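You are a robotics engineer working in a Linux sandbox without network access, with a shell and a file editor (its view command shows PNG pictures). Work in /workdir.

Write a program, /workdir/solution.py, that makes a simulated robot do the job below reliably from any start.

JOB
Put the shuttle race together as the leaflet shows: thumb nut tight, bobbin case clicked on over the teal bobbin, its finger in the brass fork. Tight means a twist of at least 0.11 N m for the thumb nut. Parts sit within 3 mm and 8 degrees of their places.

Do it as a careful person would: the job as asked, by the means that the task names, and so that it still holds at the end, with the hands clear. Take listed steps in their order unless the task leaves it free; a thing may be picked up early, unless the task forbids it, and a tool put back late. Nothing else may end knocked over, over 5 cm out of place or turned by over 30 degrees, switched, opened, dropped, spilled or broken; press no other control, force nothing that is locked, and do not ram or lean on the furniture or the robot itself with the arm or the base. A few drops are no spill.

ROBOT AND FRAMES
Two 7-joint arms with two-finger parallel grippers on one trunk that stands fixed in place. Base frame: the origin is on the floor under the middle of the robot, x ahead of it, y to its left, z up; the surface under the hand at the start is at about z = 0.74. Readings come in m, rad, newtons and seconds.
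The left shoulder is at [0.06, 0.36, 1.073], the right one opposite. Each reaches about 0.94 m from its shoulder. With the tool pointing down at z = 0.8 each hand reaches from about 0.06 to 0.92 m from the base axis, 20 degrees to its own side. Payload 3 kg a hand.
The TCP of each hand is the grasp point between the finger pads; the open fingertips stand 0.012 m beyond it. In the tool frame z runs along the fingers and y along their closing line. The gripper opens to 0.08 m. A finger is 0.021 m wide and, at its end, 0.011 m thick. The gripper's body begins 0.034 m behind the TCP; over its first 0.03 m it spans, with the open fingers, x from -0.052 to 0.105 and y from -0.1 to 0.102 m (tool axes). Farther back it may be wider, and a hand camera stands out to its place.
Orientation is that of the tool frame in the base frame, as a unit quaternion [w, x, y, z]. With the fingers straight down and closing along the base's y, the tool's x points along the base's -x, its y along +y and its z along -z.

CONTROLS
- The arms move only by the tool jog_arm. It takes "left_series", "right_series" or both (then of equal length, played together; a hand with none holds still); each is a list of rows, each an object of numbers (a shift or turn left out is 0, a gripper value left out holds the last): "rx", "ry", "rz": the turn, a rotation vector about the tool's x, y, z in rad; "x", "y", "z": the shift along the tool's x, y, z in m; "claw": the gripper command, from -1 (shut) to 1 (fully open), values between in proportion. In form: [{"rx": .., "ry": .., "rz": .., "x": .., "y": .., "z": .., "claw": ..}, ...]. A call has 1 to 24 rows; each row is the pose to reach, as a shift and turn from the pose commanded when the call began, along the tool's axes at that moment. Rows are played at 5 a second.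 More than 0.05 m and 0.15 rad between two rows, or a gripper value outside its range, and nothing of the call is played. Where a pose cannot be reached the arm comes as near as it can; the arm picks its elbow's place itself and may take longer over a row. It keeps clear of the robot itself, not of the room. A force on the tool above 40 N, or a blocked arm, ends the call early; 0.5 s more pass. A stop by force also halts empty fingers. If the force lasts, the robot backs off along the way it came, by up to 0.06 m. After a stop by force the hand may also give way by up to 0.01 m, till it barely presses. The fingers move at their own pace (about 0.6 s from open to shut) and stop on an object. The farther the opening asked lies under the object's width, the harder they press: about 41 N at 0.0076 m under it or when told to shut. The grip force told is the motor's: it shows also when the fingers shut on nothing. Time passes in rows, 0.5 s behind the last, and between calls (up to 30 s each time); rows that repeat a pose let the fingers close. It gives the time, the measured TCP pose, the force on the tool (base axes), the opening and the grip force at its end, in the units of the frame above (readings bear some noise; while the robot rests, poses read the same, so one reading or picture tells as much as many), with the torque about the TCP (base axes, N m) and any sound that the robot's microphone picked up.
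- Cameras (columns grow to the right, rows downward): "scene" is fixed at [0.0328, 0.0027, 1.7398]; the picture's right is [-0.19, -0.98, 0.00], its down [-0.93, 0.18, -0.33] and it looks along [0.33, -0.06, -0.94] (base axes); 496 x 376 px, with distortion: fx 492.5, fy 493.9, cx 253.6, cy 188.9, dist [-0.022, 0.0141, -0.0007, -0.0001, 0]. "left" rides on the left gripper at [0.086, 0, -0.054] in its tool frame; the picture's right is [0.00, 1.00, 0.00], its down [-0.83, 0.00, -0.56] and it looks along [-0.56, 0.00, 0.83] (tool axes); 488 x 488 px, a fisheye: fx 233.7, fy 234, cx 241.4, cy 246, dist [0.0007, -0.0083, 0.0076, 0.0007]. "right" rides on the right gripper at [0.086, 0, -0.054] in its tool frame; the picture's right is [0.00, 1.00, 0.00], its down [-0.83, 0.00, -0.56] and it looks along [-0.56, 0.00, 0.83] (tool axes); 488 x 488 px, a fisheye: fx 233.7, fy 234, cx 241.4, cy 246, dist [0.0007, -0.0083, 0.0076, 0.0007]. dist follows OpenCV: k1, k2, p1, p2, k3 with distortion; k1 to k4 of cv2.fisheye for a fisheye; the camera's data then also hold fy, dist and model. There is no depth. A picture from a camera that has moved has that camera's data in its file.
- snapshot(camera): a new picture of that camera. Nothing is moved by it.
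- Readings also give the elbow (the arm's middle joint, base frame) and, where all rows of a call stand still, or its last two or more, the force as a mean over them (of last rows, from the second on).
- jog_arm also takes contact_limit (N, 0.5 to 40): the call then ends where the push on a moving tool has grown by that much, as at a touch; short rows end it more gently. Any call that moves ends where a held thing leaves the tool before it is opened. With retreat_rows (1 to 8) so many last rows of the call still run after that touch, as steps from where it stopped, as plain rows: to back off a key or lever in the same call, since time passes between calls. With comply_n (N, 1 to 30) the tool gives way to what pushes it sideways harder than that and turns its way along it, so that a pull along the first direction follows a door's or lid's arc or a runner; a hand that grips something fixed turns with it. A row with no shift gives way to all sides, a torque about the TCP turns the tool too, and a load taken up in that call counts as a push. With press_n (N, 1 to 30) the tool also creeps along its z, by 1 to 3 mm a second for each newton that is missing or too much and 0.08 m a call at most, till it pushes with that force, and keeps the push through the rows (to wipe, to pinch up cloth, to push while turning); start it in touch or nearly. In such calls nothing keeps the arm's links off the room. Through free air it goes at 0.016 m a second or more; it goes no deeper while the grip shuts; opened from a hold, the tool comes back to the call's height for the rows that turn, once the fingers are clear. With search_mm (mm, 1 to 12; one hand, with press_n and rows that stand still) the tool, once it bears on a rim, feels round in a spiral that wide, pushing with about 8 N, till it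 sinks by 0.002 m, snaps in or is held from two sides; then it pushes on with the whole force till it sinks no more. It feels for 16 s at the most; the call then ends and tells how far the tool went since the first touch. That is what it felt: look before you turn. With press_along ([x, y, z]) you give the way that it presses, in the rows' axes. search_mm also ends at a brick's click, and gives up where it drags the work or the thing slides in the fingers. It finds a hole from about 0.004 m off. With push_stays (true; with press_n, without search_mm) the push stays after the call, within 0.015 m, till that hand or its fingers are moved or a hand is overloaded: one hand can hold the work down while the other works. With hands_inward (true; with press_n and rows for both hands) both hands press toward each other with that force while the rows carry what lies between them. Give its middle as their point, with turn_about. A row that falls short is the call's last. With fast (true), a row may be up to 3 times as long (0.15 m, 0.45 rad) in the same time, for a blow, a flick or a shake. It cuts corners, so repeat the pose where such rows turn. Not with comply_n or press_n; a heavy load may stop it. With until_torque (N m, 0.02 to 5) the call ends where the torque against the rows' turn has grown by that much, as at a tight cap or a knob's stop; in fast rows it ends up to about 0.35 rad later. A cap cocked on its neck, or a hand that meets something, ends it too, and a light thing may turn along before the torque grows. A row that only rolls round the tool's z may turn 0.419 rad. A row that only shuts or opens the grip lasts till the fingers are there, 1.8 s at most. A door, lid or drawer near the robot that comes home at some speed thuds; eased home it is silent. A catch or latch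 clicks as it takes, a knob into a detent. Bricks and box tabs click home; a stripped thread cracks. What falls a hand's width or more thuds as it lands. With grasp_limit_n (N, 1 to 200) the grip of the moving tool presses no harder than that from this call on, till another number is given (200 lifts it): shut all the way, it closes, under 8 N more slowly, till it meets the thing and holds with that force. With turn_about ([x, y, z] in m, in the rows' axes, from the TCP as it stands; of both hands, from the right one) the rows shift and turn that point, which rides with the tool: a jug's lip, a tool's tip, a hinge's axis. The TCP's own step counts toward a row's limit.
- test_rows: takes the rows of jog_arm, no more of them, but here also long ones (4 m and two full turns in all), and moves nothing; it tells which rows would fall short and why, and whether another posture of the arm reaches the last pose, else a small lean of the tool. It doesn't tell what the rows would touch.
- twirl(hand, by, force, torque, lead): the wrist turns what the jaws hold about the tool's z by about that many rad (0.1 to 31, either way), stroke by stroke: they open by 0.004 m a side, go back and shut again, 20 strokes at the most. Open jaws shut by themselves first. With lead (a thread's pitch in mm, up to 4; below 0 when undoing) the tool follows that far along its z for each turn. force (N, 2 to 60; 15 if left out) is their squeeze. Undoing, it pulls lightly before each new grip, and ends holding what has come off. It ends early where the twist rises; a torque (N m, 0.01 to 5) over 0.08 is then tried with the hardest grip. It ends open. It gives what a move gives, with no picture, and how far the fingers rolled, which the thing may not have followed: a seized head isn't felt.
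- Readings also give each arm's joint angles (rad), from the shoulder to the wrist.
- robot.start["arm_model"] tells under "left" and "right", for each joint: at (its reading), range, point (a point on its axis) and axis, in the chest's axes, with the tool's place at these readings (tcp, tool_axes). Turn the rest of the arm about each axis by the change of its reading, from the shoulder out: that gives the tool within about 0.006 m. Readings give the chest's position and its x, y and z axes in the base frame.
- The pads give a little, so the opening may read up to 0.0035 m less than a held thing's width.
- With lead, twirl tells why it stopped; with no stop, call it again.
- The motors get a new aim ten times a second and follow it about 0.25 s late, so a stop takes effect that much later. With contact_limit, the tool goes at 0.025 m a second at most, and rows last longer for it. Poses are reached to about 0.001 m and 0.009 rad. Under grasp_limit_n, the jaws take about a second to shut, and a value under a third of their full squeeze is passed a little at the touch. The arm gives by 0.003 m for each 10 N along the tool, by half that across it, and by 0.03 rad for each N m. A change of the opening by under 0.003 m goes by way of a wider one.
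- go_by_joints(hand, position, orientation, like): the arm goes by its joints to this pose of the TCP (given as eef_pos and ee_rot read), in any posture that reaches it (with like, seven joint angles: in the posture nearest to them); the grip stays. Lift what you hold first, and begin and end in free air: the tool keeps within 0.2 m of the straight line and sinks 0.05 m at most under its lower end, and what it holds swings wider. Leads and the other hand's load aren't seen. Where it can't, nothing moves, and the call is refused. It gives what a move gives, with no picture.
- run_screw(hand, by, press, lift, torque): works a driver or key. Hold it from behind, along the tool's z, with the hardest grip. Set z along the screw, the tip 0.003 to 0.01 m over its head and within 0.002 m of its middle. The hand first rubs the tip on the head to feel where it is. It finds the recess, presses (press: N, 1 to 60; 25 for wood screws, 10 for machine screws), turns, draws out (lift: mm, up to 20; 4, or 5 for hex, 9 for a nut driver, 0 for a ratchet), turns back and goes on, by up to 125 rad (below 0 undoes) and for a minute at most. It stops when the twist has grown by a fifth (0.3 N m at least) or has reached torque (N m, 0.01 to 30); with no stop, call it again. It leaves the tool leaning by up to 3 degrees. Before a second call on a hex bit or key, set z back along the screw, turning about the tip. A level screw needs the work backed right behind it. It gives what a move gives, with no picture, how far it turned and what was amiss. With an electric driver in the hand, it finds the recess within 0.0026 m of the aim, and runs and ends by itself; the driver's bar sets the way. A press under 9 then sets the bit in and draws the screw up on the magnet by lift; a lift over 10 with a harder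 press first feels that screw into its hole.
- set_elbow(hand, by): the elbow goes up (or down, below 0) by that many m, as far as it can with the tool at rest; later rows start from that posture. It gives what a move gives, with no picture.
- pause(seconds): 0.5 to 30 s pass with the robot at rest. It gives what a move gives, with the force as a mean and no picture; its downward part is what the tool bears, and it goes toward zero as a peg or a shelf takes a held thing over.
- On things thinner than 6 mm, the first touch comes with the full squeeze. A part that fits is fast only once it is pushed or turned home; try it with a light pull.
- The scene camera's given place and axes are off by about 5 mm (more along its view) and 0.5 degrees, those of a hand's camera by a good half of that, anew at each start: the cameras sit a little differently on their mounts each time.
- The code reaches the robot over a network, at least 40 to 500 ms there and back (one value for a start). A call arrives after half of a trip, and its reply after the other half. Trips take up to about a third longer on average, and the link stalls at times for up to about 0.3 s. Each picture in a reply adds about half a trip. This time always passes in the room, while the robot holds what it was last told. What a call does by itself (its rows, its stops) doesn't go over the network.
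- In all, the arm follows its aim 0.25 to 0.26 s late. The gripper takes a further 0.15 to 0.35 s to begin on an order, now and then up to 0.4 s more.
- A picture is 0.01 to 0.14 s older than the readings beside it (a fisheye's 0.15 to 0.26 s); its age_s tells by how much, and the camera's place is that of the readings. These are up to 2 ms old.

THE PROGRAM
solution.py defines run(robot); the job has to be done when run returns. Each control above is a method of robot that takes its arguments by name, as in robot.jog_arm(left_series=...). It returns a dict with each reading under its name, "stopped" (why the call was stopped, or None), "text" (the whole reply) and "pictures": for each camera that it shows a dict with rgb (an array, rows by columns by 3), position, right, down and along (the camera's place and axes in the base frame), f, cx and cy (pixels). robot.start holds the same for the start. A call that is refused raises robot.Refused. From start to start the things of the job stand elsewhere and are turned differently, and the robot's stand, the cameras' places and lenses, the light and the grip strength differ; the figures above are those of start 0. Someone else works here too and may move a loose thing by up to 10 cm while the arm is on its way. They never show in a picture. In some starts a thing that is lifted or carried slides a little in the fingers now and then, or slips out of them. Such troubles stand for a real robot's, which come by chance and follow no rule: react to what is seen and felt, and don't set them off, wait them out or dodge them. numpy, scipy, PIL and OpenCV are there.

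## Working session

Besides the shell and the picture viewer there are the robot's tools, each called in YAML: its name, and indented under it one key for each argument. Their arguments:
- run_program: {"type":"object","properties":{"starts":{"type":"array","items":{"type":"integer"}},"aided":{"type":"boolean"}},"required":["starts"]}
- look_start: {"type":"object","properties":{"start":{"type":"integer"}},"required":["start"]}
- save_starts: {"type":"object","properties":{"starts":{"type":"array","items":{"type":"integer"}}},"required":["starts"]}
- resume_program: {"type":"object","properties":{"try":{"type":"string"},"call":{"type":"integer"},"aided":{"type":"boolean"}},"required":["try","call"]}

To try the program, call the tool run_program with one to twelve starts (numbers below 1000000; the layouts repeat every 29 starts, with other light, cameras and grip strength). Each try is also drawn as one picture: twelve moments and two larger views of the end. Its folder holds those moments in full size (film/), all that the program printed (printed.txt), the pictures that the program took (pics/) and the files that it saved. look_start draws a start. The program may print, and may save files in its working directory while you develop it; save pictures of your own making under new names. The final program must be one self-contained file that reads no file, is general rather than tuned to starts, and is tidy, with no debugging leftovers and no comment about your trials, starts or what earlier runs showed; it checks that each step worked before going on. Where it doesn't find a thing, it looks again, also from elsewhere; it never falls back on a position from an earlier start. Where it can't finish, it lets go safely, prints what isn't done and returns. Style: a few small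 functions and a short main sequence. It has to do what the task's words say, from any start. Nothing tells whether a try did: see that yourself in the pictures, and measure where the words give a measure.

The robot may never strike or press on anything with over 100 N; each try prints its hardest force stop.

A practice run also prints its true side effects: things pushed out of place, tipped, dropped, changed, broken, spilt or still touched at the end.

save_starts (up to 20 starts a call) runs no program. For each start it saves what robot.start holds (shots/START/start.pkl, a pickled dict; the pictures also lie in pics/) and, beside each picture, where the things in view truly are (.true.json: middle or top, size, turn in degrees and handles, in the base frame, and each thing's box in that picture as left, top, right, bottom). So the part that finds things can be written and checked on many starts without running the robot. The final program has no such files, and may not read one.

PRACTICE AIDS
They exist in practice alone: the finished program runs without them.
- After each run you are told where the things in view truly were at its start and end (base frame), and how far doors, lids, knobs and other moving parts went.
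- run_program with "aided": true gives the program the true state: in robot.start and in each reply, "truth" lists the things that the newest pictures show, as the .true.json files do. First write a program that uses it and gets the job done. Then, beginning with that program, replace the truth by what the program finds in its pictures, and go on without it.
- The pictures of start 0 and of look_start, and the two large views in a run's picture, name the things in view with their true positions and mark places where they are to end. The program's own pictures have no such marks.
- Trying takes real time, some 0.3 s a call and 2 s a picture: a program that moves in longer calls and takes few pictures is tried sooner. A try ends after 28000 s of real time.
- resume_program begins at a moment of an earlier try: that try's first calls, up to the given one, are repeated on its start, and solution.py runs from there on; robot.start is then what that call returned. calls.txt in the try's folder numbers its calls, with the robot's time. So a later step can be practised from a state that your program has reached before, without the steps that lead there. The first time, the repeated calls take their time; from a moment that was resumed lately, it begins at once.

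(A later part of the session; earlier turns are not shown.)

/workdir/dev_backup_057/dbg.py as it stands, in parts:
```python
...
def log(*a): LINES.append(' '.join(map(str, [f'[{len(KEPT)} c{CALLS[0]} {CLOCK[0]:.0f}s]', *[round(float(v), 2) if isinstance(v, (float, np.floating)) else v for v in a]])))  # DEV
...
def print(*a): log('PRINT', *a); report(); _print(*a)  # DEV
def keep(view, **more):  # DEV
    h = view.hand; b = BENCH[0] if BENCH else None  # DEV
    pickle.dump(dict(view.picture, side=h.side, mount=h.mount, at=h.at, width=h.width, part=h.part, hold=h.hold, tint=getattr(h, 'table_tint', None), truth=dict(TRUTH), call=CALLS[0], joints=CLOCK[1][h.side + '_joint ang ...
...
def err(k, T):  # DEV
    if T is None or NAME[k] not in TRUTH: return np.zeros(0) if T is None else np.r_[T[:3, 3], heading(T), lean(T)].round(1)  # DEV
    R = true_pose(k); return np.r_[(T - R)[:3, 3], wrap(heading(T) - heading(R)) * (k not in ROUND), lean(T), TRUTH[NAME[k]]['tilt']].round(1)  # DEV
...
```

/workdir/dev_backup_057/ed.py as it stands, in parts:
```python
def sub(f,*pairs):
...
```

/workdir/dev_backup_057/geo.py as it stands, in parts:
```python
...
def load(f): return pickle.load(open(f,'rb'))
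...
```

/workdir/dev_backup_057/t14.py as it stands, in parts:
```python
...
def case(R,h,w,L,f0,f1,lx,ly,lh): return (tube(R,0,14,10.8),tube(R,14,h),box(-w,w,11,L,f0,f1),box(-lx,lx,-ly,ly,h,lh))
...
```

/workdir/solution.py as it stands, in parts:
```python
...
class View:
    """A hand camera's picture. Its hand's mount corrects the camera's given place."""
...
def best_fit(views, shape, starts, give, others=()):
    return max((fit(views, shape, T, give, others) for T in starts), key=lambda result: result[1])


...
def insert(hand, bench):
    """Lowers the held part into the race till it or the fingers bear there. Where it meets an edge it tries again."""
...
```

```bash
cd /workdir; sed -n 860,1262p solution.py
```

```text
        return best(results)
    ways, place = [lying(name, *way) for way in TIPPED[name]], middle(name, best(results)[1])
    starts = [T for _, T in sightings(views[0], bench, name, ways, spot)[:12]]
    starts += [place @ pose(rz=turn) @ way for turn in range(0, 360, 30) for way in ways]
    results += [judge(views, bench, name, bench.resting(name, T)) for T in starts]
    for _ in range(3):
        starts = [start for T in best_apart(results, 2) for start in shaken(name, T, views[0])]
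        results += [judge(views, bench, name, start) for start in starts]
    merit, T = best(results)
    for other in bench.to_fit[1:] if merit < PLAIN else ():
        rival, where = best(standing(views, bench, other, spot))
        if rival > max(merit, 0.5) and apart(middle(other, where), middle(name, T)) < 12:
            return 0, T
    return merit, T


def inspect(bench, name, spot, again=True):
    """The likeliest pose of a part near this spot, as (merit, pose), from a picture from above and one from aside."""
    hand, views = hand_for(bench, spot), []
    for ahead in 65, 10:
        views.append(look_at(hand, bench, spot, ahead))
        follow_up(views[-1], bench)
    merit, T = recognise(views, bench, name, spot)
    if again and 0.33 < merit < PLAIN and apart(T, spot) > 15:
        return inspect(bench, name, T, again=False)
    if name not in ROUND and lean(T) < 30:
        starts, give = [T @ pose(rz=turn) for turn in (-7, 0, 7)], ASKEW if lean(T) > 0.1 else FLAT
        T, _ = best_fit(views, SHAPES[name], starts, give, [(bench.shapes['race'], bench.poses['race'])])
    return merit - 0.09 * (name == 'nut'), T


def likely_spots(bench, name, last):
    """Where to look for a part: where it was last seen, round about there, where else it seemed to be, anywhere."""
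    tried, rests = [], [np.eye(4)] + [lying(name, 90)] * (name in ROUND)
    if last is not None:
        yield last
        with suppress(Trouble):
            view = look_at(hand_for(bench, last), bench, last, 0, 260)
            follow_up(view, bench)
            tried = [T for _, T in spots_seen([view], bench, name, [last], rests)[:3]]
        yield from tried
        tried.append(last)
    yield from (T for _, T in bench.spots[name] if all(apart(T, other) > 18 for other in tried))
    yield bench.poses['race'] @ SEATS[name]
    yield from (T for _, T in spots_seen(survey(bench), bench, name, (), rests)[:5])


def search(bench, name, last):
    """The first good fit at a likely spot, or else the best of all spots if that is a fair one."""
    results = [(0, None)]
    for _ in range(2):
        for spot in likely_spots(bench, name, last):
            with suppress(Trouble):
                results.append(inspect(bench, name, spot))
            if best(results)[0] > GOOD:
                break
        if best(results)[0] > FAIR:
            return best(results)[1]
    raise Lost(f'the {name} is not to be seen')


def locate(bench, name):
    """Finds a part. Another part that was taken to lie there is now looked for at this one's old place."""
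    last = bench.poses.pop(name, None)
    T = search(bench, name, last)
    for mistaken in [other for other in SEATS if other in bench.poses and apart(bench.poses[other], T) < 14]:
        bench.poses[mistaken] = T if last is None else last
    bench.redraw()
    bench.poses[name] = T
    return T


# ---------------------------------------------------------------- picking and placing

def grips(name):
    """The grips on an upright part: TCP pose in the part's frame, width, cost, and whether it fits at the seat."""
    def grip(turn, x, y, tips, width, cost, fits=True):
        return [(pose(rz=turn) @ pose(x, y, tips + abs(tilt) / 7, rz=flip) @ DOWN @ pose(ry=tilt) @ pose(z=-TIP),
                 width, cost + abs(tilt) / 2, fits and not tilt)
                for flip in (0, 180) for tilt in ((0, -14, 14) if tips > 2 else (0, -7, 7))]

    if name == 'hook':
        ways = [grip(turn, x, 6.1, tips, 17.4, abs(turn) / 20 + abs(x) + tips - 6.5)
                for turn in range(-35, 36, 7) for x in (0, -4, 4) for tips in (6.5, 10)]
        ways += [grip(90 + turn, 4.5, 0, 6.5, 28.2, 6 + abs(turn) / 10) for turn in (-10, 0, 10)]
    elif name == 'ring':
        ways = [grip(90, x, 0, 5.9, 13.8, 24.8 - x, x > 20) for x in (24.8, 21, 17)]
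        ways += [grip(turn, 39, 0, 1.2, 13.7, 10, False) for turn in (0, 180)]
        ways += [grip(turn, 0, 28.5, 1.2, 30.6, 10, False) for turn in (-90, 90)]
        ways += [grip(turn, 0, 0, 1.2, 53.8, 4 + abs(turn) / 20) for turn in range(-45, 46, 15)]
    elif name == 'case':
        ways = [grip(90 + turn, x, 0, tips, 24.6, abs(x) + tips - 8, abs(turn) == 36)
                for turn in range(-36, 37, 9) for x in (0, -4, 4) for tips in (8, 11.5)]
    else:
        width, depths = {'bobbin': (20.2, (3, 6.5)), 'nut': (19.4, (3.5, 6.5, 11.5))}[name]
        ways = [grip(turn, x, 0, tips, width, abs(x) + tips - depths[0])
                for turn in range(0, 180, 10) for x in (0, -4, 4, -7, 7) for tips in depths]
    return [way for pair in ways for way in pair]


def seat_cost(hand, bench, T, wide=False):
    return hand.strain(T) + bench.overlap(apply(T, BODY), wide) / 2


def fingertips(tool, width):
    return apply(tool, np.array([[0, width / 2, TIP], [0, -width / 2, TIP]]))


def grip_cost(hand, bench, tool, width, wide=False):
    """What speaks against a grip: strain, things in the way, and that one like it has failed before."""
    missed = sum(np.exp(-cdist(fingertips(tool, width), miss, 'sqeuclidean') / 20).sum() for miss in hand.misses)
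    fingers_overlap = bench.overlap(apply(tool, hull(width + 8)[len(BODY):]))
    return seat_cost(hand, bench, tool, wide) + 3 * fingers_overlap + 12 * missed


def choose_grip(bench, name, T):
    """The best hand and grip, the grip's width, and whether the part can go to its seat in it."""
    ways, seat = [(hand, *way) for hand in bench.hands for way in grips(name)], bench.poses['race'] @ SEATS[name]
    here = np.array([cost + grip_cost(hand, bench, T @ G, width) + hand.parked for hand, G, width, cost, _ in ways])
    there = np.array([0.6 * hand.stretch(seat[:3, 3]) + (0 if name in ROUND else seat_cost(hand, bench, seat @ G))
                      if fits else np.inf for hand, G, _, _, fits in ways])
    there -= there.min()
    best = (here + np.minimum(there, 20)).argmin()
    return *ways[best][:3], there[best] < 20


def pick(hand, bench, name, T, G, width):
    """Grips a part gently, so that it is not flung if it slips, and lifts it a little."""
    hand.misses.append(fingertips(T @ G, width))
    hand.travel(T @ G @ pose(z=-24), bench, width + 8)
    view = hand.look()
    follow_up(view, bench)
    seen, support = fit([view], SHAPES[name], T, (2, 2, 0.3, 0.5, 0.5, 3), hand.bodies())
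    if support < 0.2:
        raise Trouble(f'the {name} is no longer there')
    if hand.move(T @ G @ pose(z=-5), step=2, contact_limit=4):
        hand.move(T @ G, step=0.8, contact_limit=4)
    short = -apply(inv(T @ G), hand.at[:3, 3])[2]
    if short > 3:
        raise Trouble(f'a finger met something beside the {name}')
    hand.grip(width - 4.2)
    hand.rest()
    hand.part, hand.span = name, width
    hand.hold = hand.gripped = inv(hand.at) @ T
    hand.hold[1, 3] = inv(G)[1, 3]
    del bench.poses[name]
    bench.redraw()
    hand.first_seen = seen_in_hand(hand.look(), hand)
    if abs(hand.width - width + 0.7) > 1.6 or not hand.move(pose(z=10) @ hand.aim, step=3, contact_limit=5):
        release(hand, bench)
        raise Trouble(f'the {name} did not come up')
    hand.misses.pop()
    bench.sounds.clear()


def holding(hand):
    return hand.part and hand.width > hand.span - 2.6


def release(hand, bench):
    """Opens the fingers, draws them back, and notes where the part should now be."""
    name, T = hand.part, hand.at @ hand.hold
    hand.grip(hand.span + 6)
    hand.part, bench.poses[name] = None, T
    hand.move(hand.aim @ pose(z=-26), step=9)
    bench.redraw()


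def free_spots(hand, bench):
    """Bare places on the table near the hand, well away from everything, that both hands reach, as (cost, pose)."""
    grid = level_grid((520, -50), (220, 350), 20).reshape(-1, 3)
    cells = bench.cells(grid)
    room = np.minimum(bench.room, ndimage.distance_transform_edt(bench.wide == 0) + 20)[cells]
    clear = ndimage.distance_transform_edt(bench.tall == 0)[cells]
    cost = (norm(grid - hand.at[:3, 3], axis=1) / 10 + 2 * np.maximum(75 - room, 0) + np.maximum(120 - clear, 0)
            + sum(other.stretch(grid + [20, 0, 0]) for other in bench.hands))
    return [(cost[i], pose(*grid[i])) for i in cost.argsort()[:40]]


def set_down(hand, bench, tool=None):
    """Lowers the held part onto a free spot. Unless its tilt is given, the tool levels a part that is about upright."""
    if tool is None:
        tool = inv(hand.hold) if lean(hand.hold) > 145 else DOWN
    points = apply(tool @ hand.hold, creases(SHAPES[hand.part])[:, :3])
    tool = pose(*-points.mean(0)[:2], -min(*points[:, 2], *apply(tool, hull(hand.span))[:, 2] - 1.5)) @ tool
    ways = [(cost, spot @ pose(rz=turn) @ tool) for cost, spot in free_spots(hand, bench) for turn in range(0, 360, 15)]
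    _, goal = best([(-cost - seat_cost(hand, bench, T, wide=True) - abs(hand.roll(T)) / 30, T) for cost, T in ways])
    hand.travel(pose(z=14) @ goal, bench)
    hand.move(pose(z=-1) @ goal, step=0.8, contact_limit=3)
    release(hand, bench)


def purchase(points, tool):
    """Where the pads would close on these points: the tool's pose, the width, and a cost if they would bear badly."""
    x, y, z = apply(inv(tool), points).T
    between, on_pad = y[(abs(x) < 12) & (z < TIP + 1.5)], (abs(x) < 8.5) & (abs(z - 2) < 8.5)
    sides = [np.c_[x, z][on_pad & (abs(y - end) < 0.9)] for end in (between.min(initial=99), between.max(initial=-99))]
    if min(map(len, sides)) == 0:
        return tool, 0, np.inf
    cost = 80 / min(map(len, sides)) ** 0.5 + norm(sides[0].mean(0) - sides[1].mean(0))
    return tool @ pose(y=(between.min() + between.max()) / 2), np.ptp(between) + 0.7, cost


def upturns(hand, bench, name, T):
    """Ways to grip a tipped part and tilt the tool so that it comes up: cost, grip, width and the tool's last tilt."""
    points, tilts = apply(T, lattice(SHAPES[name], 0.7)), (-28, -14, 0, 18, 36, 52)
    fallen, ground = np.degrees(np.arctan2(T[1, 2], T[0, 2])), points[:, 2].min()
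    turns = range(0, 360, 90 if lean(T) < 160 else 30)
    for turn, first, x, lift in product(turns, tilts, range(-12, 13, 3), (1.5, 4, 8)):
        tool = pose(*points.mean(0)[:2], rz=fallen + turn) @ pose(x) @ DOWN @ pose(ry=first)
        tool, width, cost = purchase(points, pose(z=ground + lift - apply(tool, hull(0))[:, 2].min()) @ tool)
        last = min((DOWN @ pose(ry=tilt) for tilt in tilts), key=lambda last: lean(last @ inv(tool) @ T))
        drop = apply(last @ inv(tool), points[::7])[:, 2].min() - apply(last, hull(0))[:, 2].min()
        cost += lean(last @ inv(tool) @ T) / 4 + max(drop, 0) + grip_cost(hand, bench, tool, width, wide=True)
        yield cost, inv(T) @ tool, width, last


def turn_up(hand, bench, name, T):
    """Turns a tipped part as far towards upright as the wrist can, and sets it down."""
    cost, G, width, last = min(upturns(hand, bench, name, T), key=lambda way: way[0])
    pick(hand, bench, name, T, G, width)
    set_down(hand, bench, last)


SWINGS = {'ring': [(0, 10, 0), (0, -10, 0)], 'case': [(0, 0, 8), (0, 0, -8)]}


def seen_in_hand(view, hand):
    """The held part's pose in the hand as a picture shows it, where it may have slid or swung since it was gripped."""
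    results = [(0.25, hand.gripped)]
    for slid, swing in product((0, 3.5), [(0, 0, 0), *SWINGS.get(hand.part, [])]):
        start = hand.at @ pose(0, 0, slid, *swing) @ hand.gripped
        seen, support = fit([view], SHAPES[hand.part], start, (0.8, 0.8, 3, 3, 3, 3), hand.bodies()[:1])
        results.append((support - 0.04 * any(swing), inv(hand.at) @ seen))
    return best(results)[1]


def check_hold(view, hand):
    """Makes sure that the part is still held, and notes where it is if it has slid or swung."""
    if not holding(hand):
        raise Trouble(f'the {hand.part} slipped out')
    seen = seen_in_hand(view, hand)
    change = numbers(seen @ inv(hand.first_seen)) * [1, 0, 1, 0, 1, 1]
    hand.hold = pose(*change * (abs(change[2:]) > [1.8, 1, 2.5, 2.5]).any()) @ hand.gripped
    if change[2] > 4.2:
        raise Trouble(f'the {hand.part} slid to the fingertips')


# Heights in the race: where a part begins to meet it, where the part comes to bear, where the fingertips do.
DEPTHS = {'hook': (29, 22, 28), 'bobbin': (40, 23.6, 37), 'ring': (43, 28, 38), 'nut': (43, 38.5, 32.5),
          'case': (40, 23.6, 41)}
NUDGES = [(0.1 * k * np.cos(2.4 * k), 0.1 * k * np.sin(2.4 * k)) for k in range(10)]


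def insert(hand, bench):
    """Lowers the held part into the race till it or the fingers bear there. Where it meets an edge it tries again."""
    name = hand.part
    meets, bears, tips = DEPTHS[name]
    turns = [pose(rz=turn) for turn in range(0, 360, 10 if name in ROUND else 360)]

    def tool(turn, height, x=0, y=0):
        return bench.poses['race'] @ pose(x, y, height - SEATS[name][2, 3]) @ SEATS[name] @ turn @ inv(hand.hold)

    for nudge in NUDGES:
        turn = min(turns, key=lambda turn: seat_cost(hand, bench, tool(turn, bears))
                   + abs(hand.roll(tool(turn, bears)) - hand.roll(hand.aim)) / 100)
        hand.travel(tool(turn, max(meets + 10, 51)), bench)
        view = watch_race(hand, bench)
        if view is None:
            continue
        check_hold(view, hand)
        hand.move(tool(turn, meets + 3, *nudge), step=5, contact_limit=3)
        hand.move(tool(turn, bears - 2, *nudge), step=1, contact_limit=3)
        hand.rest()
        at = inv(bench.poses['race']) @ hand.at
        above = min((at @ hand.hold)[2, 3] - bears, at[2, 3] - TIP - tips)
        if above < 1.3 and holding(hand):
            release(hand, bench)
            bench.poses[name] = bench.poses['race'] @ SEATS[name]
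            return
    raise Trouble(f'the {name} does not go in')


def carry(bench, name, T):
    """Picks a part up and puts it into the race, or else down again where it is easier to take."""
    if lean(T) > 30:
        return turn_up(hand_for(bench, T), bench, name, T)
    hand, G, width, fits = choose_grip(bench, name, T)
    pick(hand, bench, name, T, G, width)
    if fits:
        insert(hand, bench)
    else:
        set_down(hand, bench)


def sits(bench, name, T, proud):
    """Whether a part at this pose is in its seat, or stands at most so far proud of it."""
    x, y, z, _, _, turn = numbers(inv(bench.poses['race'] @ SEATS[name]) @ T)
    return np.hypot(x, y) < 2.7 and -3 < z < proud and lean(T) < 5 and (name in ROUND or abs(turn) < 6)


# ---------------------------------------------------------------- fastening

def tighten(hand, bench):
    """Turns the nut on in strokes till three of them stop at more than the twist asked for. As the wrist swings back
    after such a stop, the last turn is a slow one, in which the pads slip at about 0.19 N m."""
    nut = bench.poses['nut']

    def tool(roll, turned):
        tips = max(nut[2, 3] - TABLE + 7 - turned / 450, 39.5)
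        return hand.above(bench.poses['race'] @ SEATS['nut'], tips + TIP, roll)

    rolls = np.arange(130, -131, -10)
    costs = np.array([bench.overlap(apply(tool(roll, 9000), BODY)) for roll in rolls])
    labels, _ = ndimage.label(costs <= np.sort(costs)[5])
    rolls = rolls[labels == np.bincount(labels[labels > 0]).argmax()][:25]
    hand.travel(pose(z=15) @ tool(rolls[0], 0), bench, 27)
    if not watch_race(hand, bench):
        raise Trouble('the race was moved')
    turned, stops = 0, 0
    while stops < 3 and turned < 3600:
        hand.grip(27, grasp_limit_n=200)
        hand.follow([hand.aim @ pose(rz=-turn) for turn in np.arange(20, rolls[0] - hand.roll(hand.aim) + 1, 20)])
        hand.move(tool(rolls[0], turned), step=5, contact_limit=8)
        hand.grip(0, grasp_limit_n=23)
        hand.jog([hand.aim @ pose(z=turn / 450, rz=turn) for turn in rolls[0] - rolls[2::2]], until_torque=0.125)
        turned, stops = turned + max(rolls[0] - hand.roll(hand.at), 20), stops + ('torque' in hand.stopped)
    if stops == 3:
        hand.jog([hand.aim @ pose(z=turn / 40, rz=turn) for turn in np.linspace(2.5, 60, 24)])
    hand.grip(27, grasp_limit_n=200)
    hand.move(pose(z=26) @ hand.aim)
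    bench.poses['nut'] = bench.poses['race'] @ SEATS['nut']
    return stops == 3


def click_on(hand, bench):
    """Presses the case down with the shut fingers till it snaps on."""
    top = min((hand.above(bench.poses['case'], SEATS['case'][2, 3] + 18 + TIP, roll) for roll in range(-130, 131, 10)),
              key=lambda T: seat_cost(hand, bench, T) + abs(T[:3, 1] @ bench.poses['race'][:3, 0]))
    hand.travel(pose(z=22) @ top, bench, 0)
    if not watch_race(hand, bench):
        raise Trouble('the race was moved')
    hand.move(pose(z=5) @ top, step=3, contact_limit=4)
    for force in 8, 18:
        hand.move(pose(z=-7) @ top, step=0.7, contact_limit=force)
        if 'snap' in str(bench.sounds):
            break
    hand.move(pose(z=26) @ top)
    return 'snap' in str(bench.sounds)


# How a part is made fast, and how far it may stand proud of its seat before that.
FASTENINGS = {'nut': (tighten, 7.5), 'case': (click_on, 4)}


# ---------------------------------------------------------------- the job

def let_go(bench):
    """Puts down what a hand still holds, and gets the fingers clear."""
    for hand in bench.hands:
        with suppress(Trouble):
            if holding(hand):
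                set_down(hand, bench)
        with suppress(Trouble):
            if hand.part:
                release(hand, bench)
            elif hand.at[2, 3] < TABLE + 100:
                hand.move(hand.aim @ pose(z=-30))


def fit_part(bench, name):
    """Looks where a part is and takes the next step with it, until it is seen to be fast in its seat."""
    fasten, proud = FASTENINGS.get(name, (None, 2.3))
    state = 'loose'
    for _ in range(20):
        try:
            T = locate(bench, name)
            if state == 'jammed' or not sits(bench, name, T, proud):
                state = 'loose'
                carry(bench, name, T)
            elif not fasten or state == 'fast' and sits(bench, name, T, 2.5):
                return bench.build_in(name)
            else:
                state = 'fast' if fasten(hand_for(bench, T), bench) else 'jammed'
        except Trouble as trouble:
            print(f'Looking again: {trouble}.')
            let_go(bench)
    raise Lost(f'the {name} would not go on')


def run(robot):
    bench = Bench(robot)
    try:
        get_bearings(bench)
        for name in SEATS:
            fit_part(bench, name)
        print('The shuttle race is together.')
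    except Exception as reason:
        print(f'Gave up: {reason}. Not fitted: {", ".join(bench.to_fit)}.')
    let_go(bench)
    for hand in bench.hands:
        with suppress(Trouble):
            hand.travel(hand.home, bench)
```

```bash
cd /workdir; cp -r dev dev_backup_065 2>/dev/null; grep -n "view = View(self.robot" -A4 dev/c4_hand.py; grep -n "bench.poses\['tray'\], support" -A3 dev/c5_look.py; grep -n "best = (here" -A4 dev/c6_steps.py; head -8 dev/c1_shapes.py; cat dev/build.py; cat dev/ed.py
```

```text
77:        view = View(self.robot.snapshot(camera=self.side)['pictures'][self.side], self)
78-        keep(view, aim=self.aim)  # DEV
79-        return view
80-
81-    def bodies(self):
27:        bench.poses['tray'], support = best_fit(views, SHAPES['tray'], starts, (9, 9, *FLAT[2:]))
28-        log('tray', support, err('tray', bench.poses['tray']))  # DEV
29-    bench.map_tall_things(views)
30-
53:    best = (here + np.minimum(there, 20)).argmin()
54-    log('grip', ways[best][0].side, name, numbers(ways[best][1] @ DOWN)[[0, 1, 2, 5]], ways[best][2], 'cost', here[best], there[best], 'roll', ways[best][0].roll(T @ ways[best][1]), 'lean', lean(ways[best][1] @ DOWN))  # DEV
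55-    return *ways[best][:3], there[best] < 20
56-
57-
"""Puts the shuttle race together: hook, bobbin, ring, thumb nut, bobbin case.

Lengths are in mm and angles in degrees. A pose is a 4 x 4 matrix.
"""
from contextlib import suppress
from functools import lru_cache
from itertools import combinations, product

import sys,glob
parts=sorted(glob.glob('dev/c[0-9]_*.py')); mode=sys.argv[1]
if mode.startswith('exp'): parts=[p for p in parts if int(p[5]) in (1,2,4)]+['dev/dbg.py',f'dev/{mode}.py']
elif mode=='dev': parts+=['dev/dbg.py']+[f'dev/{m}.py' for m in sys.argv[2:]]
s=''.join(open(p).read() for p in parts)
if mode=='final': s=''.join(l for l in s.splitlines(True) if not l.rstrip().endswith('# DEV'))
compile(s,'solution.py','exec'); open('solution.py','w').write(s); print(len(s.splitlines()),'lines')
def sub(f,*pairs):
    f='dev/'+f if '/' not in f else f
    import glob; f=glob.glob(f+'*')[0]
    s=open(f).read()
    for a,b in pairs:
        assert s.count(a)==1,(f,a,s.count(a))
        s=s.replace(a,b)
    open(f,'w').write(s)
```

```bash
cd /workdir; python3 - <<'E'
import sys; sys.path.insert(0,'dev')
from ed import sub
sub('c1',('''"""Puts the shuttle race together: hook, bobbin, ring, thumb nut, bobbin case.

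Lengths''','''"""Puts the shuttle race together in the leaflet's order: hook, bobbin, ring, thumb nut, bobbin case.

Things are found by drawing the edges of their shapes onto the hand cameras' pictures. Each part is looked at, carried
to its seat (or first turned upright), made fast, and looked at again, until it is seen to sit where it belongs.

Lengths'''))
sub('c4',('''        view = View(self.robot.snapshot(camera=self.side)['pictures'][self.side], self)
        keep(view, aim=self.aim)  # DEV
        return view
''','''        view = View(self.robot.snapshot(camera=self.side)['pictures'][self.side], self)  # DEV
        keep(view, aim=self.aim)  # DEV
        return view  # DEV
        return View(self.robot.snapshot(camera=self.side)['pictures'][self.side], self)
'''))
sub('c5',('''bench.poses['tray'], support = best_fit(views''','''bench.poses['tray'], _ = best_fit(views'''),
 ('''log('tray', support, err(''','''log('tray', _, err('''))
sub('c6',('''    best = (here + np.minimum(there, 20)).argmin()
''','''    chosen = (here + np.minimum(there, 20)).argmin()
    best = chosen  # DEV
'''),('''    return *ways[best][:3], there[best] < 20''','''    return *ways[chosen][:3], there[chosen] < 20'''))
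E
python3 dev/build.py final; awk 'length>120' solution.py | wc -l; diff dev/final_v2.py solution.py; python3 -c "
import solution; print('imports ok')"; cp solution.py dev/final_v3.py
```

```text
1264 lines
0
1c1,4
< """Puts the shuttle race together: hook, bobbin, ring, thumb nut, bobbin case.
---
> """Puts the shuttle race together in the leaflet's order: hook, bobbin, ring, thumb nut, bobbin case.
> 
> Things are found by drawing the edges of their shapes onto the hand cameras' pictures. Each part is looked at, carried
> to its seat (or first turned upright), made fast, and looked at again, until it is seen to sit where it belongs.
564,565c567
<         view = View(self.robot.snapshot(camera=self.side)['pictures'][self.side], self)
<         return view
---
>         return View(self.robot.snapshot(camera=self.side)['pictures'][self.side], self)
629c631
<         """Rises and goes home in the posture of the start."""
---
>         """Rises and goes home, back into the arm's first posture."""
697c699
<         bench.poses['tray'], support = best_fit(views, SHAPES['tray'], starts, (9, 9, *FLAT[2:]))
---
>         bench.poses['tray'], _ = best_fit(views, SHAPES['tray'], starts, (9, 9, *FLAT[2:]))
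951,952c953,954
<         ways = [grip(90 + turn, x, 0, tips, 24.6, abs(x) + tips - 8, abs(turn) == 40)
<                 for turn in range(-40, 41, 10) for x in (0, -4, 4) for tips in (8, 11.5)]
---
>         ways = [grip(90 + turn, x, 0, tips, 24.6, abs(x) + tips - 8, abs(turn) == 36)
>                 for turn in range(-36, 37, 9) for x in (0, -4, 4) for tips in (8, 11.5)]
982,983c984,985
<     best = (here + np.minimum(there, 20)).argmin()
<     return *ways[best][:3], there[best] < 20
---
>     chosen = (here + np.minimum(there, 20)).argmin()
>     return *ways[chosen][:3], there[chosen] < 20
1083a1086,1088
> SWINGS = {'ring': [(0, 10, 0), (0, -10, 0)], 'case': [(0, 0, 8), (0, 0, -8)]}
> 
> 
1086,1090c1091,1096
<     swing = {'ring': pose(ry=10), 'case': pose(rz=8)}.get(hand.part)
<     swings = [np.eye(4)] + ([] if swing is None else [swing, inv(swing)])
<     starts = [hand.at @ pose(z=slid) @ swing @ hand.gripped for slid in (0, 3.5) for swing in swings]
<     seen, support = best_fit([view], SHAPES[hand.part], starts, (0.8, 0.8, 3, 3, 3, 3), hand.bodies()[:1])
<     return inv(hand.at) @ seen if support > 0.25 else hand.gripped
---
>     results = [(0.25, hand.gripped)]
>     for slid, swing in product((0, 3.5), [(0, 0, 0), *SWINGS.get(hand.part, [])]):
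>         start = hand.at @ pose(0, 0, slid, *swing) @ hand.gripped
>         seen, support = fit([view], SHAPES[hand.part], start, (0.8, 0.8, 3, 3, 3, 3), hand.bodies()[:1])
>         results.append((support - 0.04 * any(swing), inv(hand.at) @ seen))
>     return best(results)[1]
imports ok
```

run_program:
  starts: [204,205,206,207,208,209,210,211,212,213,214,215]
  aided: false

```text
start 204: the program ran to its end; ended at 689 s after 374 calls; force stops 0; side effects: none; picture: runs/066_start204/film.png
truly, at the start (base frame, m): shuttle race middle [0.605, -0.077, 0.761], turned -8.0 degrees; shuttle hook middle [0.647, -0.209, 0.749], turned -94.0 degrees; teal bobbin middle [0.606, -0.385, 0.746], turned -108.0 degrees; race ring middle [0.49, 0.071, 0.746], turned -139.0 degrees; thumb nut middle [0.635, -0.319, 0.748], turned -35.0 degrees; bobbin case middle [0.511, -0.334, 0.755], turned 46.0 degrees; leaflet middle [0.813, -0.154, 0.873], turned -99.0 degrees; shuttle parts tray middle [0.525, -0.26, 0.747], turned -90.0 degrees; yellow t-shirt middle [0.756, 0.299, 0.777]
truly, at the end (base frame, m): shuttle race middle [0.605, -0.076, 0.761], turned -8.0 degrees; shuttle hook middle [0.606, -0.073, 0.771], turned -12.0 degrees; race ring middle [0.606, -0.076, 0.774], turned -8.0 degrees; thumb nut middle [0.642, -0.082, 0.781], turned -37.0 degrees; bobbin case middle [0.606, -0.07, 0.773], turned -8.0 degrees
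Looking again: the case slid to the fingertips.
Looking again: stopped in row 5 (right hand): the held thing left the tool; the commanded pose is now the measured one.
The shuttle race is together.

start 205: the program ran to its end; ended at 717 s after 367 calls; force stops 0; side effects: none; picture: runs/066_start205/film.png
truly, at the start (base frame, m): shuttle race middle [0.481, 0.012, 0.761], turned 160.0 degrees; shuttle hook middle [0.629, 0.013, 0.749], turned -20.0 degrees; teal bobbin middle [0.65, -0.106, 0.746], turned 116.0 degrees; race ring middle [0.468, 0.131, 0.746], turned -88.0 degrees; thumb nut middle [0.534, 0.12, 0.748], turned 28.0 degrees; bobbin case middle [0.516, -0.344, 0.749], turned 176.0 degrees; shuttle parts tray middle [0.48, -0.204, 0.747], turned -89.0 degrees; yellow t-shirt middle [0.756, 0.35, 0.777]; leaflet middle [0.806, -0.072, 0.873], turned -92.0 degrees; green long-sleeved top middle [0.753, -0.453, 0.769]
truly, at the end (base frame, m): shuttle race middle [0.48, 0.013, 0.761], turned 160.0 degrees; shuttle hook middle [0.479, 0.01, 0.771], turned 159.0 degrees; race ring middle [0.48, 0.013, 0.774], turned 160.0 degrees; thumb nut middle [0.445, 0.025, 0.781], turned -5.0 degrees; bobbin case middle [0.479, 0.007, 0.773], turned 162.0 degrees
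Looking again: stopped in row 6 (right hand): the held thing left the tool; the commanded pose is now the measured one.
Looking again: stopped in row 9 (right hand): the held thing left the tool; the commanded pose is now the measured one.
The shuttle race is together.

start 206: the program ran to its end; ended at 695 s after 370 calls; force stops 0; side effects: none; picture: runs/066_start206/film.png
truly, at the start (base frame, m): shuttle race middle [0.457, -0.014, 0.761], turned 140.0 degrees; shuttle hook middle [0.493, -0.248, 0.755], turned 127.0 degrees; teal bobbin middle [0.627, -0.11, 0.746], turned 4.0 degrees; race ring middle [0.614, -0.208, 0.755], turned -104.0 degrees; thumb nut middle [0.581, -0.002, 0.748], turned 7.0 degrees; bobbin case middle [0.669, -0.352, 0.749], turned -171.0 degrees; shuttle parts tray middle [0.515, -0.274, 0.747], turned -85.0 degrees; yellow t-shirt middle [0.756, 0.3, 0.777]; leaflet middle [0.817, -0.069, 0.873], turned -83.0 degrees; green long-sleeved top middle [0.753, -0.503, 0.769]
truly, at the end (base frame, m): shuttle race middle [0.456, -0.014, 0.761], turned 140.0 degrees; shuttle hook middle [0.454, -0.017, 0.771], turned 142.0 degrees; teal bobbin middle [0.456, -0.014, 0.77], turned 25.0 degrees; race ring middle [0.456, -0.014, 0.774], turned 140.0 degrees; thumb nut middle [0.428, 0.009, 0.781], turned -7.0 degrees; bobbin case middle [0.452, -0.018, 0.773], turned 138.0 degrees
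Looking again: stopped in row 15 (right hand): the held thing left the tool; the commanded pose is now the measured one.
The shuttle race is together.

start 207: the program ran to its end; ended at 665 s after 334 calls; force stops 0; side effects: none; picture: runs/066_start207/film.png
truly, at the start (base frame, m): shuttle race middle [0.468, 0.323, 0.761], turned 174.0 degrees; shuttle hook middle [0.395, -0.196, 0.749], turned -32.0 degrees; teal bobbin middle [0.421, 0.135, 0.746], turned 168.0 degrees; race ring middle [0.524, 0.004, 0.759], turned 166.0 degrees; thumb nut middle [0.507, 0.135, 0.748], turned 0.0 degrees; bobbin case middle [0.592, 0.092, 0.749], turned -14.0 degrees; shuttle parts tray middle [0.44, -0.04, 0.747], turned -92.0 degrees; leaflet middle [0.766, 0.082, 0.873], turned -81.0 degrees; yellow t-shirt middle [0.706, 0.5, 0.777]
truly, at the end (base frame, m): shuttle race middle [0.467, 0.323, 0.761], turned 174.0 degrees; shuttle hook middle [0.468, 0.32, 0.771], turned 172.0 degrees; race ring middle [0.467, 0.323, 0.774], turned 174.0 degrees; thumb nut middle [0.431, 0.327, 0.781], turned -4.0 degrees; bobbin case middle [0.467, 0.317, 0.773], turned 174.0 degrees
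The shuttle race is together.

start 208: the program ran to its end; ended at 767 s after 429 calls; force stops 0; side effects: none; picture: runs/066_start208/film.png
truly, at the start (base frame, m): shuttle race middle [0.421, 0.14, 0.761], turned -153.0 degrees; shuttle hook middle [0.589, -0.216, 0.749], turned 126.0 degrees; teal bobbin middle [0.527, -0.339, 0.746], turned -35.0 degrees; race ring middle [0.545, -0.122, 0.759], turned 151.0 degrees; thumb nut middle [0.352, -0.036, 0.748], turned -69.0 degrees; bobbin case middle [0.571, 0.13, 0.749], turned -43.0 degrees; yellow t-shirt middle [0.706, 0.35, 0.777]; green long-sleeved top middle [0.703, -0.453, 0.769]; leaflet middle [0.744, -0.084, 0.873], turned -92.0 degrees; shuttle parts tray middle [0.475, -0.21, 0.747], turned -90.0 degrees
truly, at the end (base frame, m): shuttle race middle [0.42, 0.139, 0.761], turned -152.0 degrees; shuttle hook middle [0.421, 0.136, 0.771], turned -155.0 degrees; teal bobbin middle [0.42, 0.14, 0.77], turned 2.0 degrees; race ring middle [0.42, 0.139, 0.774], turned -152.0 degrees; thumb nut middle [0.387, 0.121, 0.781], turned -85.0 degrees; bobbin case middle [0.423, 0.134, 0.773], turned -153.0 degrees
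Looking again: stopped in row 10 (right hand): the held thing left the tool; the commanded pose is now the measured one.
The shuttle race is together.

start 209: the program ran to its end; ended at 864 s after 419 calls; force stops 0; side effects: none; picture: runs/066_start209/film.png
truly, at the start (base frame, m): shuttle race middle [0.406, 0.001, 0.761], turned -71.0 degrees; shuttle hook middle [0.466, -0.435, 0.749], turned -26.0 degrees; teal bobbin middle [0.59, -0.042, 0.746], turned -72.0 degrees; race ring middle [0.533, -0.245, 0.76], turned -46.0 degrees; thumb nut middle [0.498, -0.07, 0.748], turned -176.0 degrees; bobbin case middle [0.495, -0.112, 0.75], turned -4.0 degrees; yellow t-shirt middle [0.706, 0.3, 0.777]; shuttle parts tray middle [0.475, -0.26, 0.747], turned -90.0 degrees; leaflet middle [0.756, -0.114, 0.873], turned -92.0 degrees; green long-sleeved top middle [0.703, -0.503, 0.769]
truly, at the end (base frame, m): shuttle race middle [0.406, 0.0, 0.761], turned -71.0 degrees; shuttle hook middle [0.408, 0.002, 0.771], turned -72.0 degrees; teal bobbin middle [0.405, 0.001, 0.77], turned -54.0 degrees; race ring middle [0.405, 0.0, 0.774], turned -71.0 degrees; thumb nut middle [0.418, -0.035, 0.781], turned 171.0 degrees; bobbin case middle [0.411, 0.002, 0.773], turned -74.0 degrees
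Looking again: stopped in row 6 (right hand): the held thing left the tool; the commanded pose is now the measured one.
The shuttle race is together.

start 210: the program ran to its end; ended at 755 s after 341 calls; force stops 0; side effects: none; picture: runs/066_start210/film.png
truly, at the start (base frame, m): shuttle race middle [0.478, 0.239, 0.761], turned 109.0 degrees; shuttle hook middle [0.47, 0.119, 0.749], turned -49.0 degrees; teal bobbin middle [0.483, -0.115, 0.752], turned 154.0 degrees; race ring middle [0.638, -0.125, 0.753], turned -70.0 degrees; thumb nut middle [0.384, -0.072, 0.748], turned 179.0 degrees; bobbin case middle [0.624, 0.131, 0.749], turned 94.0 degrees; green long-sleeved top middle [0.753, -0.303, 0.769]; shuttle parts tray middle [0.525, -0.06, 0.747], turned -90.0 degrees; yellow t-shirt middle [0.756, 0.5, 0.777]; leaflet middle [0.815, 0.062, 0.873], turned -85.0 degrees
truly, at the end (base frame, m): shuttle race middle [0.478, 0.24, 0.761], turned 109.0 degrees; shuttle hook middle [0.476, 0.238, 0.771], turned 112.0 degrees; race ring middle [0.478, 0.24, 0.774], turned 109.0 degrees; thumb nut middle [0.466, 0.275, 0.781], turned -159.0 degrees; bobbin case middle [0.473, 0.238, 0.773], turned 108.0 degrees
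The shuttle race is together.

start 211: the program ran to its end; ended at 761 s after 439 calls; force stops 0; side effects: none; picture: runs/066_start211/film.png
truly, at the start (base frame, m): shuttle race middle [0.479, 0.08, 0.761], turned 104.0 degrees; shuttle hook middle [0.543, -0.03, 0.749], turned -175.0 degrees; teal bobbin middle [0.369, 0.131, 0.746], turned -142.0 degrees; race ring middle [0.308, -0.036, 0.746], turned 100.0 degrees; thumb nut middle [0.48, -0.366, 0.748], turned 73.0 degrees; bobbin case middle [0.29, -0.272, 0.749], turned 49.0 degrees; shuttle parts tray middle [0.425, -0.21, 0.747], turned -90.0 degrees; yellow t-shirt middle [0.656, 0.35, 0.777]; leaflet middle [0.709, -0.073, 0.873], turned -91.0 degrees; green long-sleeved top middle [0.653, -0.453, 0.769]
truly, at the end (base frame, m): shuttle race middle [0.479, 0.079, 0.761], turned 104.0 degrees; shuttle hook middle [0.476, 0.079, 0.771], turned 104.0 degrees; race ring middle [0.48, 0.08, 0.774], turned 104.0 degrees; thumb nut middle [0.47, 0.115, 0.781], turned 112.0 degrees; bobbin case middle [0.474, 0.078, 0.773], turned 104.0 degrees
Looking again: stopped in row 9 (right hand): the held thing left the tool; the commanded pose is now the measured one.
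Looking again: the nut slid to the fingertips.
Looking again: the case slid to the fingertips.
The shuttle race is together.

start 212: the program ran to its end; ended at 14 s after 6 calls; force stops 0; side effects: none; picture: runs/066_start212/film.png
truly, at the start (base frame, m): shuttle race middle [0.426, 0.225, 0.761], turned 4.0 degrees; shuttle hook middle [0.331, -0.14, 0.749], turned -51.0 degrees; teal bobbin middle [0.57, 0.196, 0.746], turned 155.0 degrees; race ring middle [0.351, 0.125, 0.746], turned 155.0 degrees; thumb nut middle [0.568, 0.074, 0.748], turned -159.0 degrees; bobbin case middle [0.463, 0.029, 0.755], turned 40.0 degrees; shuttle parts tray middle [0.479, -0.072, 0.747], turned -92.0 degrees; leaflet middle [0.724, 0.063, 0.873], turned -82.0 degrees; yellow t-shirt middle [0.706, 0.499, 0.777]; green long-sleeved top middle [0.703, -0.303, 0.769]
truly, at the end (base frame, m): shuttle race middle [0.426, 0.225, 0.761], turned 4.0 degrees; shuttle hook middle [0.331, -0.14, 0.749], turned -51.0 degrees; teal bobbin middle [0.57, 0.196, 0.746], turned 155.0 degrees; race ring middle [0.351, 0.125, 0.746], turned 155.0 degrees; thumb nut middle [0.568, 0.074, 0.748], turned -159.0 degrees; bobbin case middle [0.463, 0.029, 0.755], turned 40.0 degrees
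Gave up: the race is not to be seen. Not fitted: hook, bobbin, ring, nut, case.

start 213: the program ran to its end; ended at 700 s after 349 calls; force stops 0; side effects: none; picture: runs/066_start213/film.png
truly, at the start (base frame, m): shuttle race middle [0.572, 0.087, 0.761], turned -145.0 degrees; shuttle hook middle [0.658, -0.095, 0.749], turned -104.0 degrees; teal bobbin middle [0.505, -0.04, 0.746], turned 116.0 degrees; race ring middle [0.53, -0.159, 0.757], turned -124.0 degrees; thumb nut middle [0.656, -0.268, 0.748], turned 12.0 degrees; bobbin case middle [0.556, -0.444, 0.749], turned -16.0 degrees; shuttle parts tray middle [0.511, -0.272, 0.747], turned -88.0 degrees; yellow t-shirt middle [0.756, 0.3, 0.777]; leaflet middle [0.815, -0.151, 0.873], turned -89.0 degrees; green long-sleeved top middle [0.753, -0.503, 0.769]
truly, at the end (base frame, m): shuttle race middle [0.571, 0.086, 0.761], turned -145.0 degrees; shuttle hook middle [0.573, 0.083, 0.771], turned -142.0 degrees; teal bobbin middle [0.571, 0.086, 0.77], turned 131.0 degrees; race ring middle [0.571, 0.085, 0.774], turned -144.0 degrees; thumb nut middle [0.541, 0.064, 0.781], turned 30.0 degrees; bobbin case middle [0.575, 0.081, 0.773], turned -144.0 degrees
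The shuttle race is together.

start 214: the program ran to its end; ended at 613 s after 322 calls; force stops 0; side effects: none; picture: runs/066_start214/film.png
truly, at the start (base frame, m): shuttle race middle [0.516, 0.192, 0.761], turned -49.0 degrees; shuttle hook middle [0.579, 0.078, 0.749], turned 77.0 degrees; teal bobbin middle [0.527, -0.273, 0.746], turned 58.0 degrees; race ring middle [0.506, -0.192, 0.755], turned -39.0 degrees; thumb nut middle [0.364, 0.075, 0.748], turned -159.0 degrees; bobbin case middle [0.389, -0.283, 0.749], turned -109.0 degrees; shuttle parts tray middle [0.475, -0.11, 0.747], turned -90.0 degrees; green long-sleeved top middle [0.703, -0.353, 0.769]; leaflet middle [0.773, 0.064, 0.873], turned -104.0 degrees; yellow t-shirt middle [0.706, 0.449, 0.777]
truly, at the end (base frame, m): shuttle race middle [0.515, 0.192, 0.761], turned -49.0 degrees; shuttle hook middle [0.518, 0.194, 0.771], turned -51.0 degrees; race ring middle [0.515, 0.192, 0.774], turned -50.0 degrees; thumb nut middle [0.539, 0.164, 0.781], turned 170.0 degrees; bobbin case middle [0.52, 0.196, 0.773], turned -49.0 degrees
The shuttle race is together.

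start 215: the program ran to its end; ended at 1085 s after 566 calls; force stops 0; side effects: none; picture: runs/066_start215/film.png
truly, at the start (base frame, m): shuttle race middle [0.632, 0.18, 0.761], turned 46.0 degrees; shuttle hook middle [0.705, -0.28, 0.749], turned -151.0 degrees; teal bobbin middle [0.493, 0.031, 0.746], turned 96.0 degrees; race ring middle [0.77, -0.013, 0.746], turned 92.0 degrees; thumb nut middle [0.516, -0.164, 0.748], turned -161.0 degrees; bobbin case middle [0.608, -0.293, 0.749], turned 98.0 degrees; shuttle parts tray middle [0.664, -0.088, 0.747], turned -67.0 degrees; green long-sleeved top middle [0.853, -0.353, 0.769]
truly, at the end (base frame, m): shuttle race middle [0.632, 0.181, 0.761], turned 46.0 degrees; shuttle hook middle [0.629, 0.183, 0.771], turned 44.0 degrees; race ring middle [0.632, 0.181, 0.774], turned 47.0 degrees; thumb nut middle [0.658, 0.207, 0.781], turned -4.0 degrees; bobbin case middle [0.627, 0.185, 0.773], turned 47.0 degrees
Looking again: stopped in row 6 (left hand): the held thing left the tool; the commanded pose is now the measured one.
Looking again: stopped in row 7 (left hand): the held thing left the tool; the commanded pose is now the measured one.
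Looking again: stopped in row 7 (left hand): the held thing left the tool; the commanded pose is now the measured one.
Looking again: stopped in row 5 (left hand): the held thing left the tool; the commanded pose is now the measured one.
Looking again: a finger met something beside the case.
The shuttle race is together.
```

```bash
cd /workdir; ls runs/066_start212 runs/066_start212/*/ | head -40; cut -c1-700 runs/066_start212/calls.txt; cat runs/066_start212/printed.txt
```

```text
runs/066_start212:
calls.txt
film
film.png
pics
printed.txt
solution.py

runs/066_start212/film/:
00_0s.png
01_0s.png
02_7s.png
03_7s.png
04_7s.png
05_7s.png
06_14s.png
07_14s.png
08_14s.png
09_14s.png
10_14s.png
11_14s.png

runs/066_start212/pics/:
000_left.json
000_left.png
000_right.json
000_right.png
000_scene.json
000_scene.png
1 2.8 s jog_arm
2 4.8 s jog_arm
3 7.1 s jog_arm
4 10.3 s jog_arm
5 12.1 s jog_arm
6 13.8 s set_elbow
Gave up: the race is not to be seen. Not fitted: hook, bobbin, ring, nut, case.
```

View /workdir/runs/066_start212/film.png

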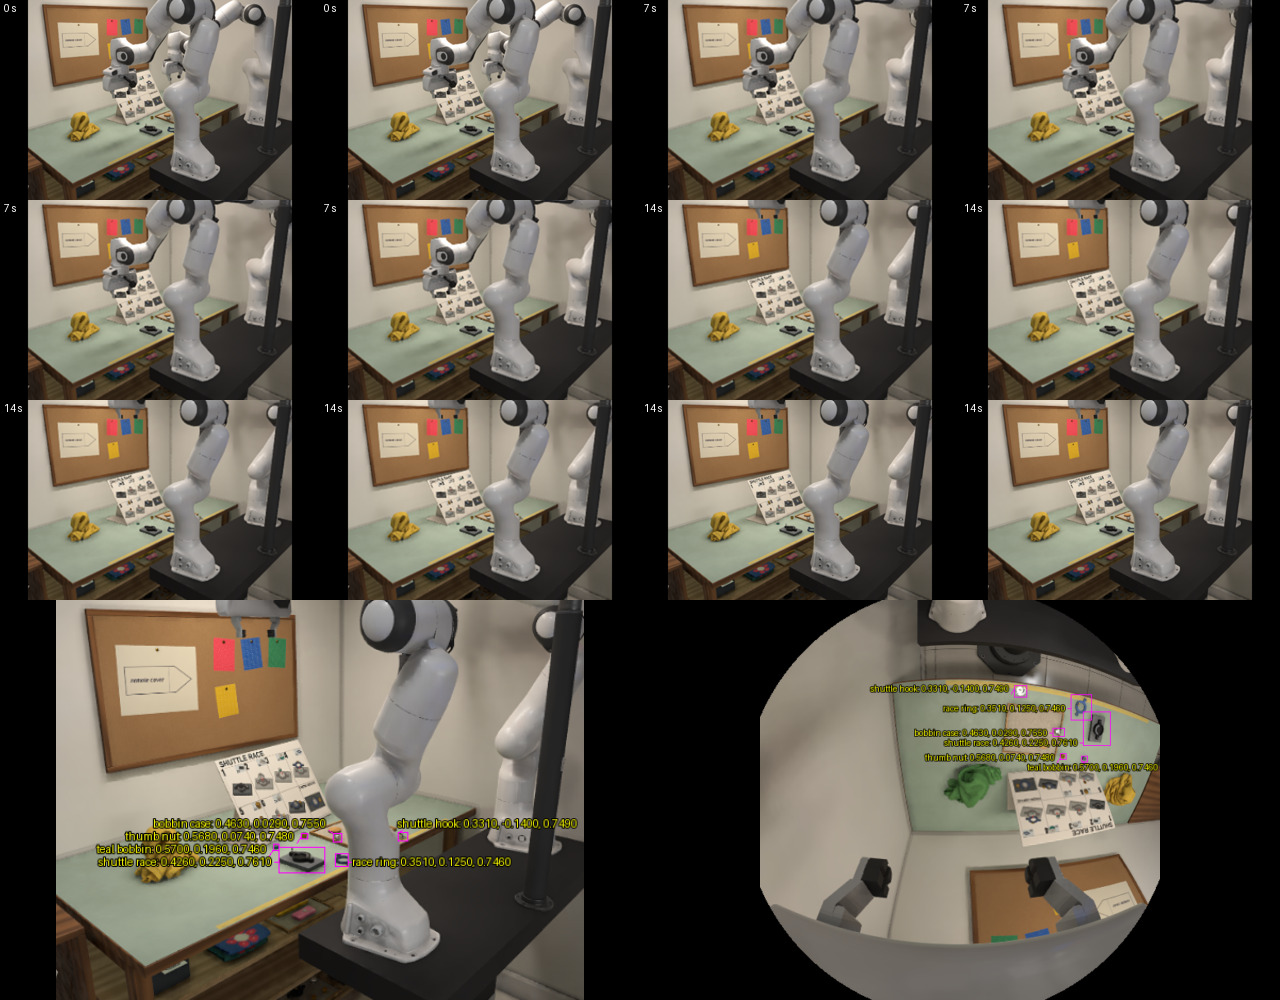

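save_starts:
  starts: [212]

```text
shots/212: start.pkl, pics/000_scene.true.json, pics/000_right.true.json, pics/000_left.true.json
```

```bash
cd /workdir; python3 - <<'E'
import pickle, numpy as np
s=pickle.load(open('shots/212/start.pkl','rb'))
for k,v in s.items():
    if k not in('pictures','text','arm_model','truth'): print(k,v)
for side in ('left','right'):
    print([j['range'] for j in s['arm_model'][side]['joints']] if 'joints' in s['arm_model'][side] else s['arm_model'][side].keys())
E
cat dev/dbg.py | cut -c1-220 | head -70
```

```text
stopped None
time_s 0.0
left_eef_pos [0.4725, 0.385, 0.9949]
left_ee_rot [0.0, 0.0, 1.0, 0.0]
left_wrist_force [-0.7, 0.7, -0.3]
left_torque [-0.01, -0.01, 0.01]
left_gripper_width 0.0799
left_gripper_force 0.0
left_joint angles [-0.07, -0.298, 0.009, 2.608, 0.003, 0.833, -0.063]
left_elbow [0.0457, 0.3575, 1.3976]
right_eef_pos [0.4826, -0.049, 1.0082]
right_ee_rot [0.0, 0.0, 1.0, 0.0]
right_wrist_force [0.5, 0.8, 0.0]
right_torque [0.02, -0.01, -0.03]
right_gripper_width 0.0799
right_gripper_force 0.1
right_joint angles [1.25, 0.007, -0.616, 2.234, 0.005, 0.902, 0.63]
right_elbow [0.1261, -0.3089, 1.3873]
chest position [-0.0001, 0.0, 1.073]
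chest axes [[1.0, 0.0, 0.0], [0.0, 1.0, 0.0], [0.0, 0.0, 1.0]]
dict_keys(['at', 'range', 'point', 'axis', 'slides', 'tcp', 'tool_axes'])
dict_keys(['at', 'range', 'point', 'axis', 'slides', 'tcp', 'tool_axes'])
import pickle, os, time  # DEV
np.set_printoptions(precision=2, suppress=True, linewidth=200, legacy='1.25')  # DEV
KEPT = []; CLOCK = [0, None]; TRUTH = {}; CALLS = [0]; LINES = []  # DEV
NAME = dict(race='shuttle race', hook='shuttle hook', ring='race ring', case='bobbin case', nut='thumb nut', bobbin='teal bobbin', tray='shuttle parts tray')  # DEV
def log(*a): LINES.append(' '.join(map(str, [f'[{len(KEPT)} c{CALLS[0]} {CLOCK[0]:.0f}s]', *[round(float(v), 2) if isinstance(v, (float, np.floating)) else v for v in a]])))  # DEV
def report(): open('log.txt', 'w').write('\n'.join(LINES) + '\n')  # DEV
_print = print  # DEV
def print(*a): log('PRINT', *a); report(); _print(*a)  # DEV
def keep(view, **more):  # DEV
    h = view.hand; b = BENCH[0] if BENCH else None  # DEV
    pickle.dump(dict(view.picture, side=h.side, mount=h.mount, at=h.at, width=h.width, part=h.part, hold=h.hold, tint=getattr(h, 'table_tint', None), truth=dict(TRUTH), call=CALLS[0], joints=CLOCK[1][h.side + '_joint ang
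BENCH = []; _init = Bench.__init__  # DEV
def _spy_init(self, hands): _init(self, hands); BENCH[:] = [self]  # DEV
Bench.__init__ = _spy_init  # DEV
def true_pose(k):  # DEV
    t = TRUTH[NAME[k]]; c = np.array(t['centre']) * 1000  # DEV
    return pose(c[0], c[1], t['foot_top_z'][0] * 1000, rz=t['yaw'] + (90 if k == 'tray' else 0)) @ pose(y=-dict(hook=3.75, case=5.8).get(k, 0))  # DEV
def err(k, T):  # DEV
    if T is None or NAME[k] not in TRUTH: return np.zeros(0) if T is None else np.r_[T[:3, 3], heading(T), lean(T)].round(1)  # DEV
    R = true_pose(k); return np.r_[(T - R)[:3, 3], wrap(heading(T) - heading(R)) * (k not in ROUND), lean(T), TRUTH[NAME[k]]['tilt']].round(1)  # DEV
def tell(k): return ('true', numbers(inv(true_pose('race')) @ true_pose(k))[[0, 1, 2, 5]].round(1), TRUTH[NAME[k]]['tilt']) if NAME[k] in TRUTH else ''  # DEV
class Spy:  # DEV
    def __init__(s, robot): s.r = robot; s.start = robot.start; s.Refused = robot.Refused; TRUTH.update({t['name']: t for t in robot.start.get('truth') or []})  # DEV
    def __getattr__(s, n):  # DEV
        def f(**k):  # DEV
            r = getattr(s.r, n)(**k); CALLS[0] += 1; TRUTH.update({t['name']: t for t in r.get('truth') or []}); return r  # DEV
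        return f  # DEV
```

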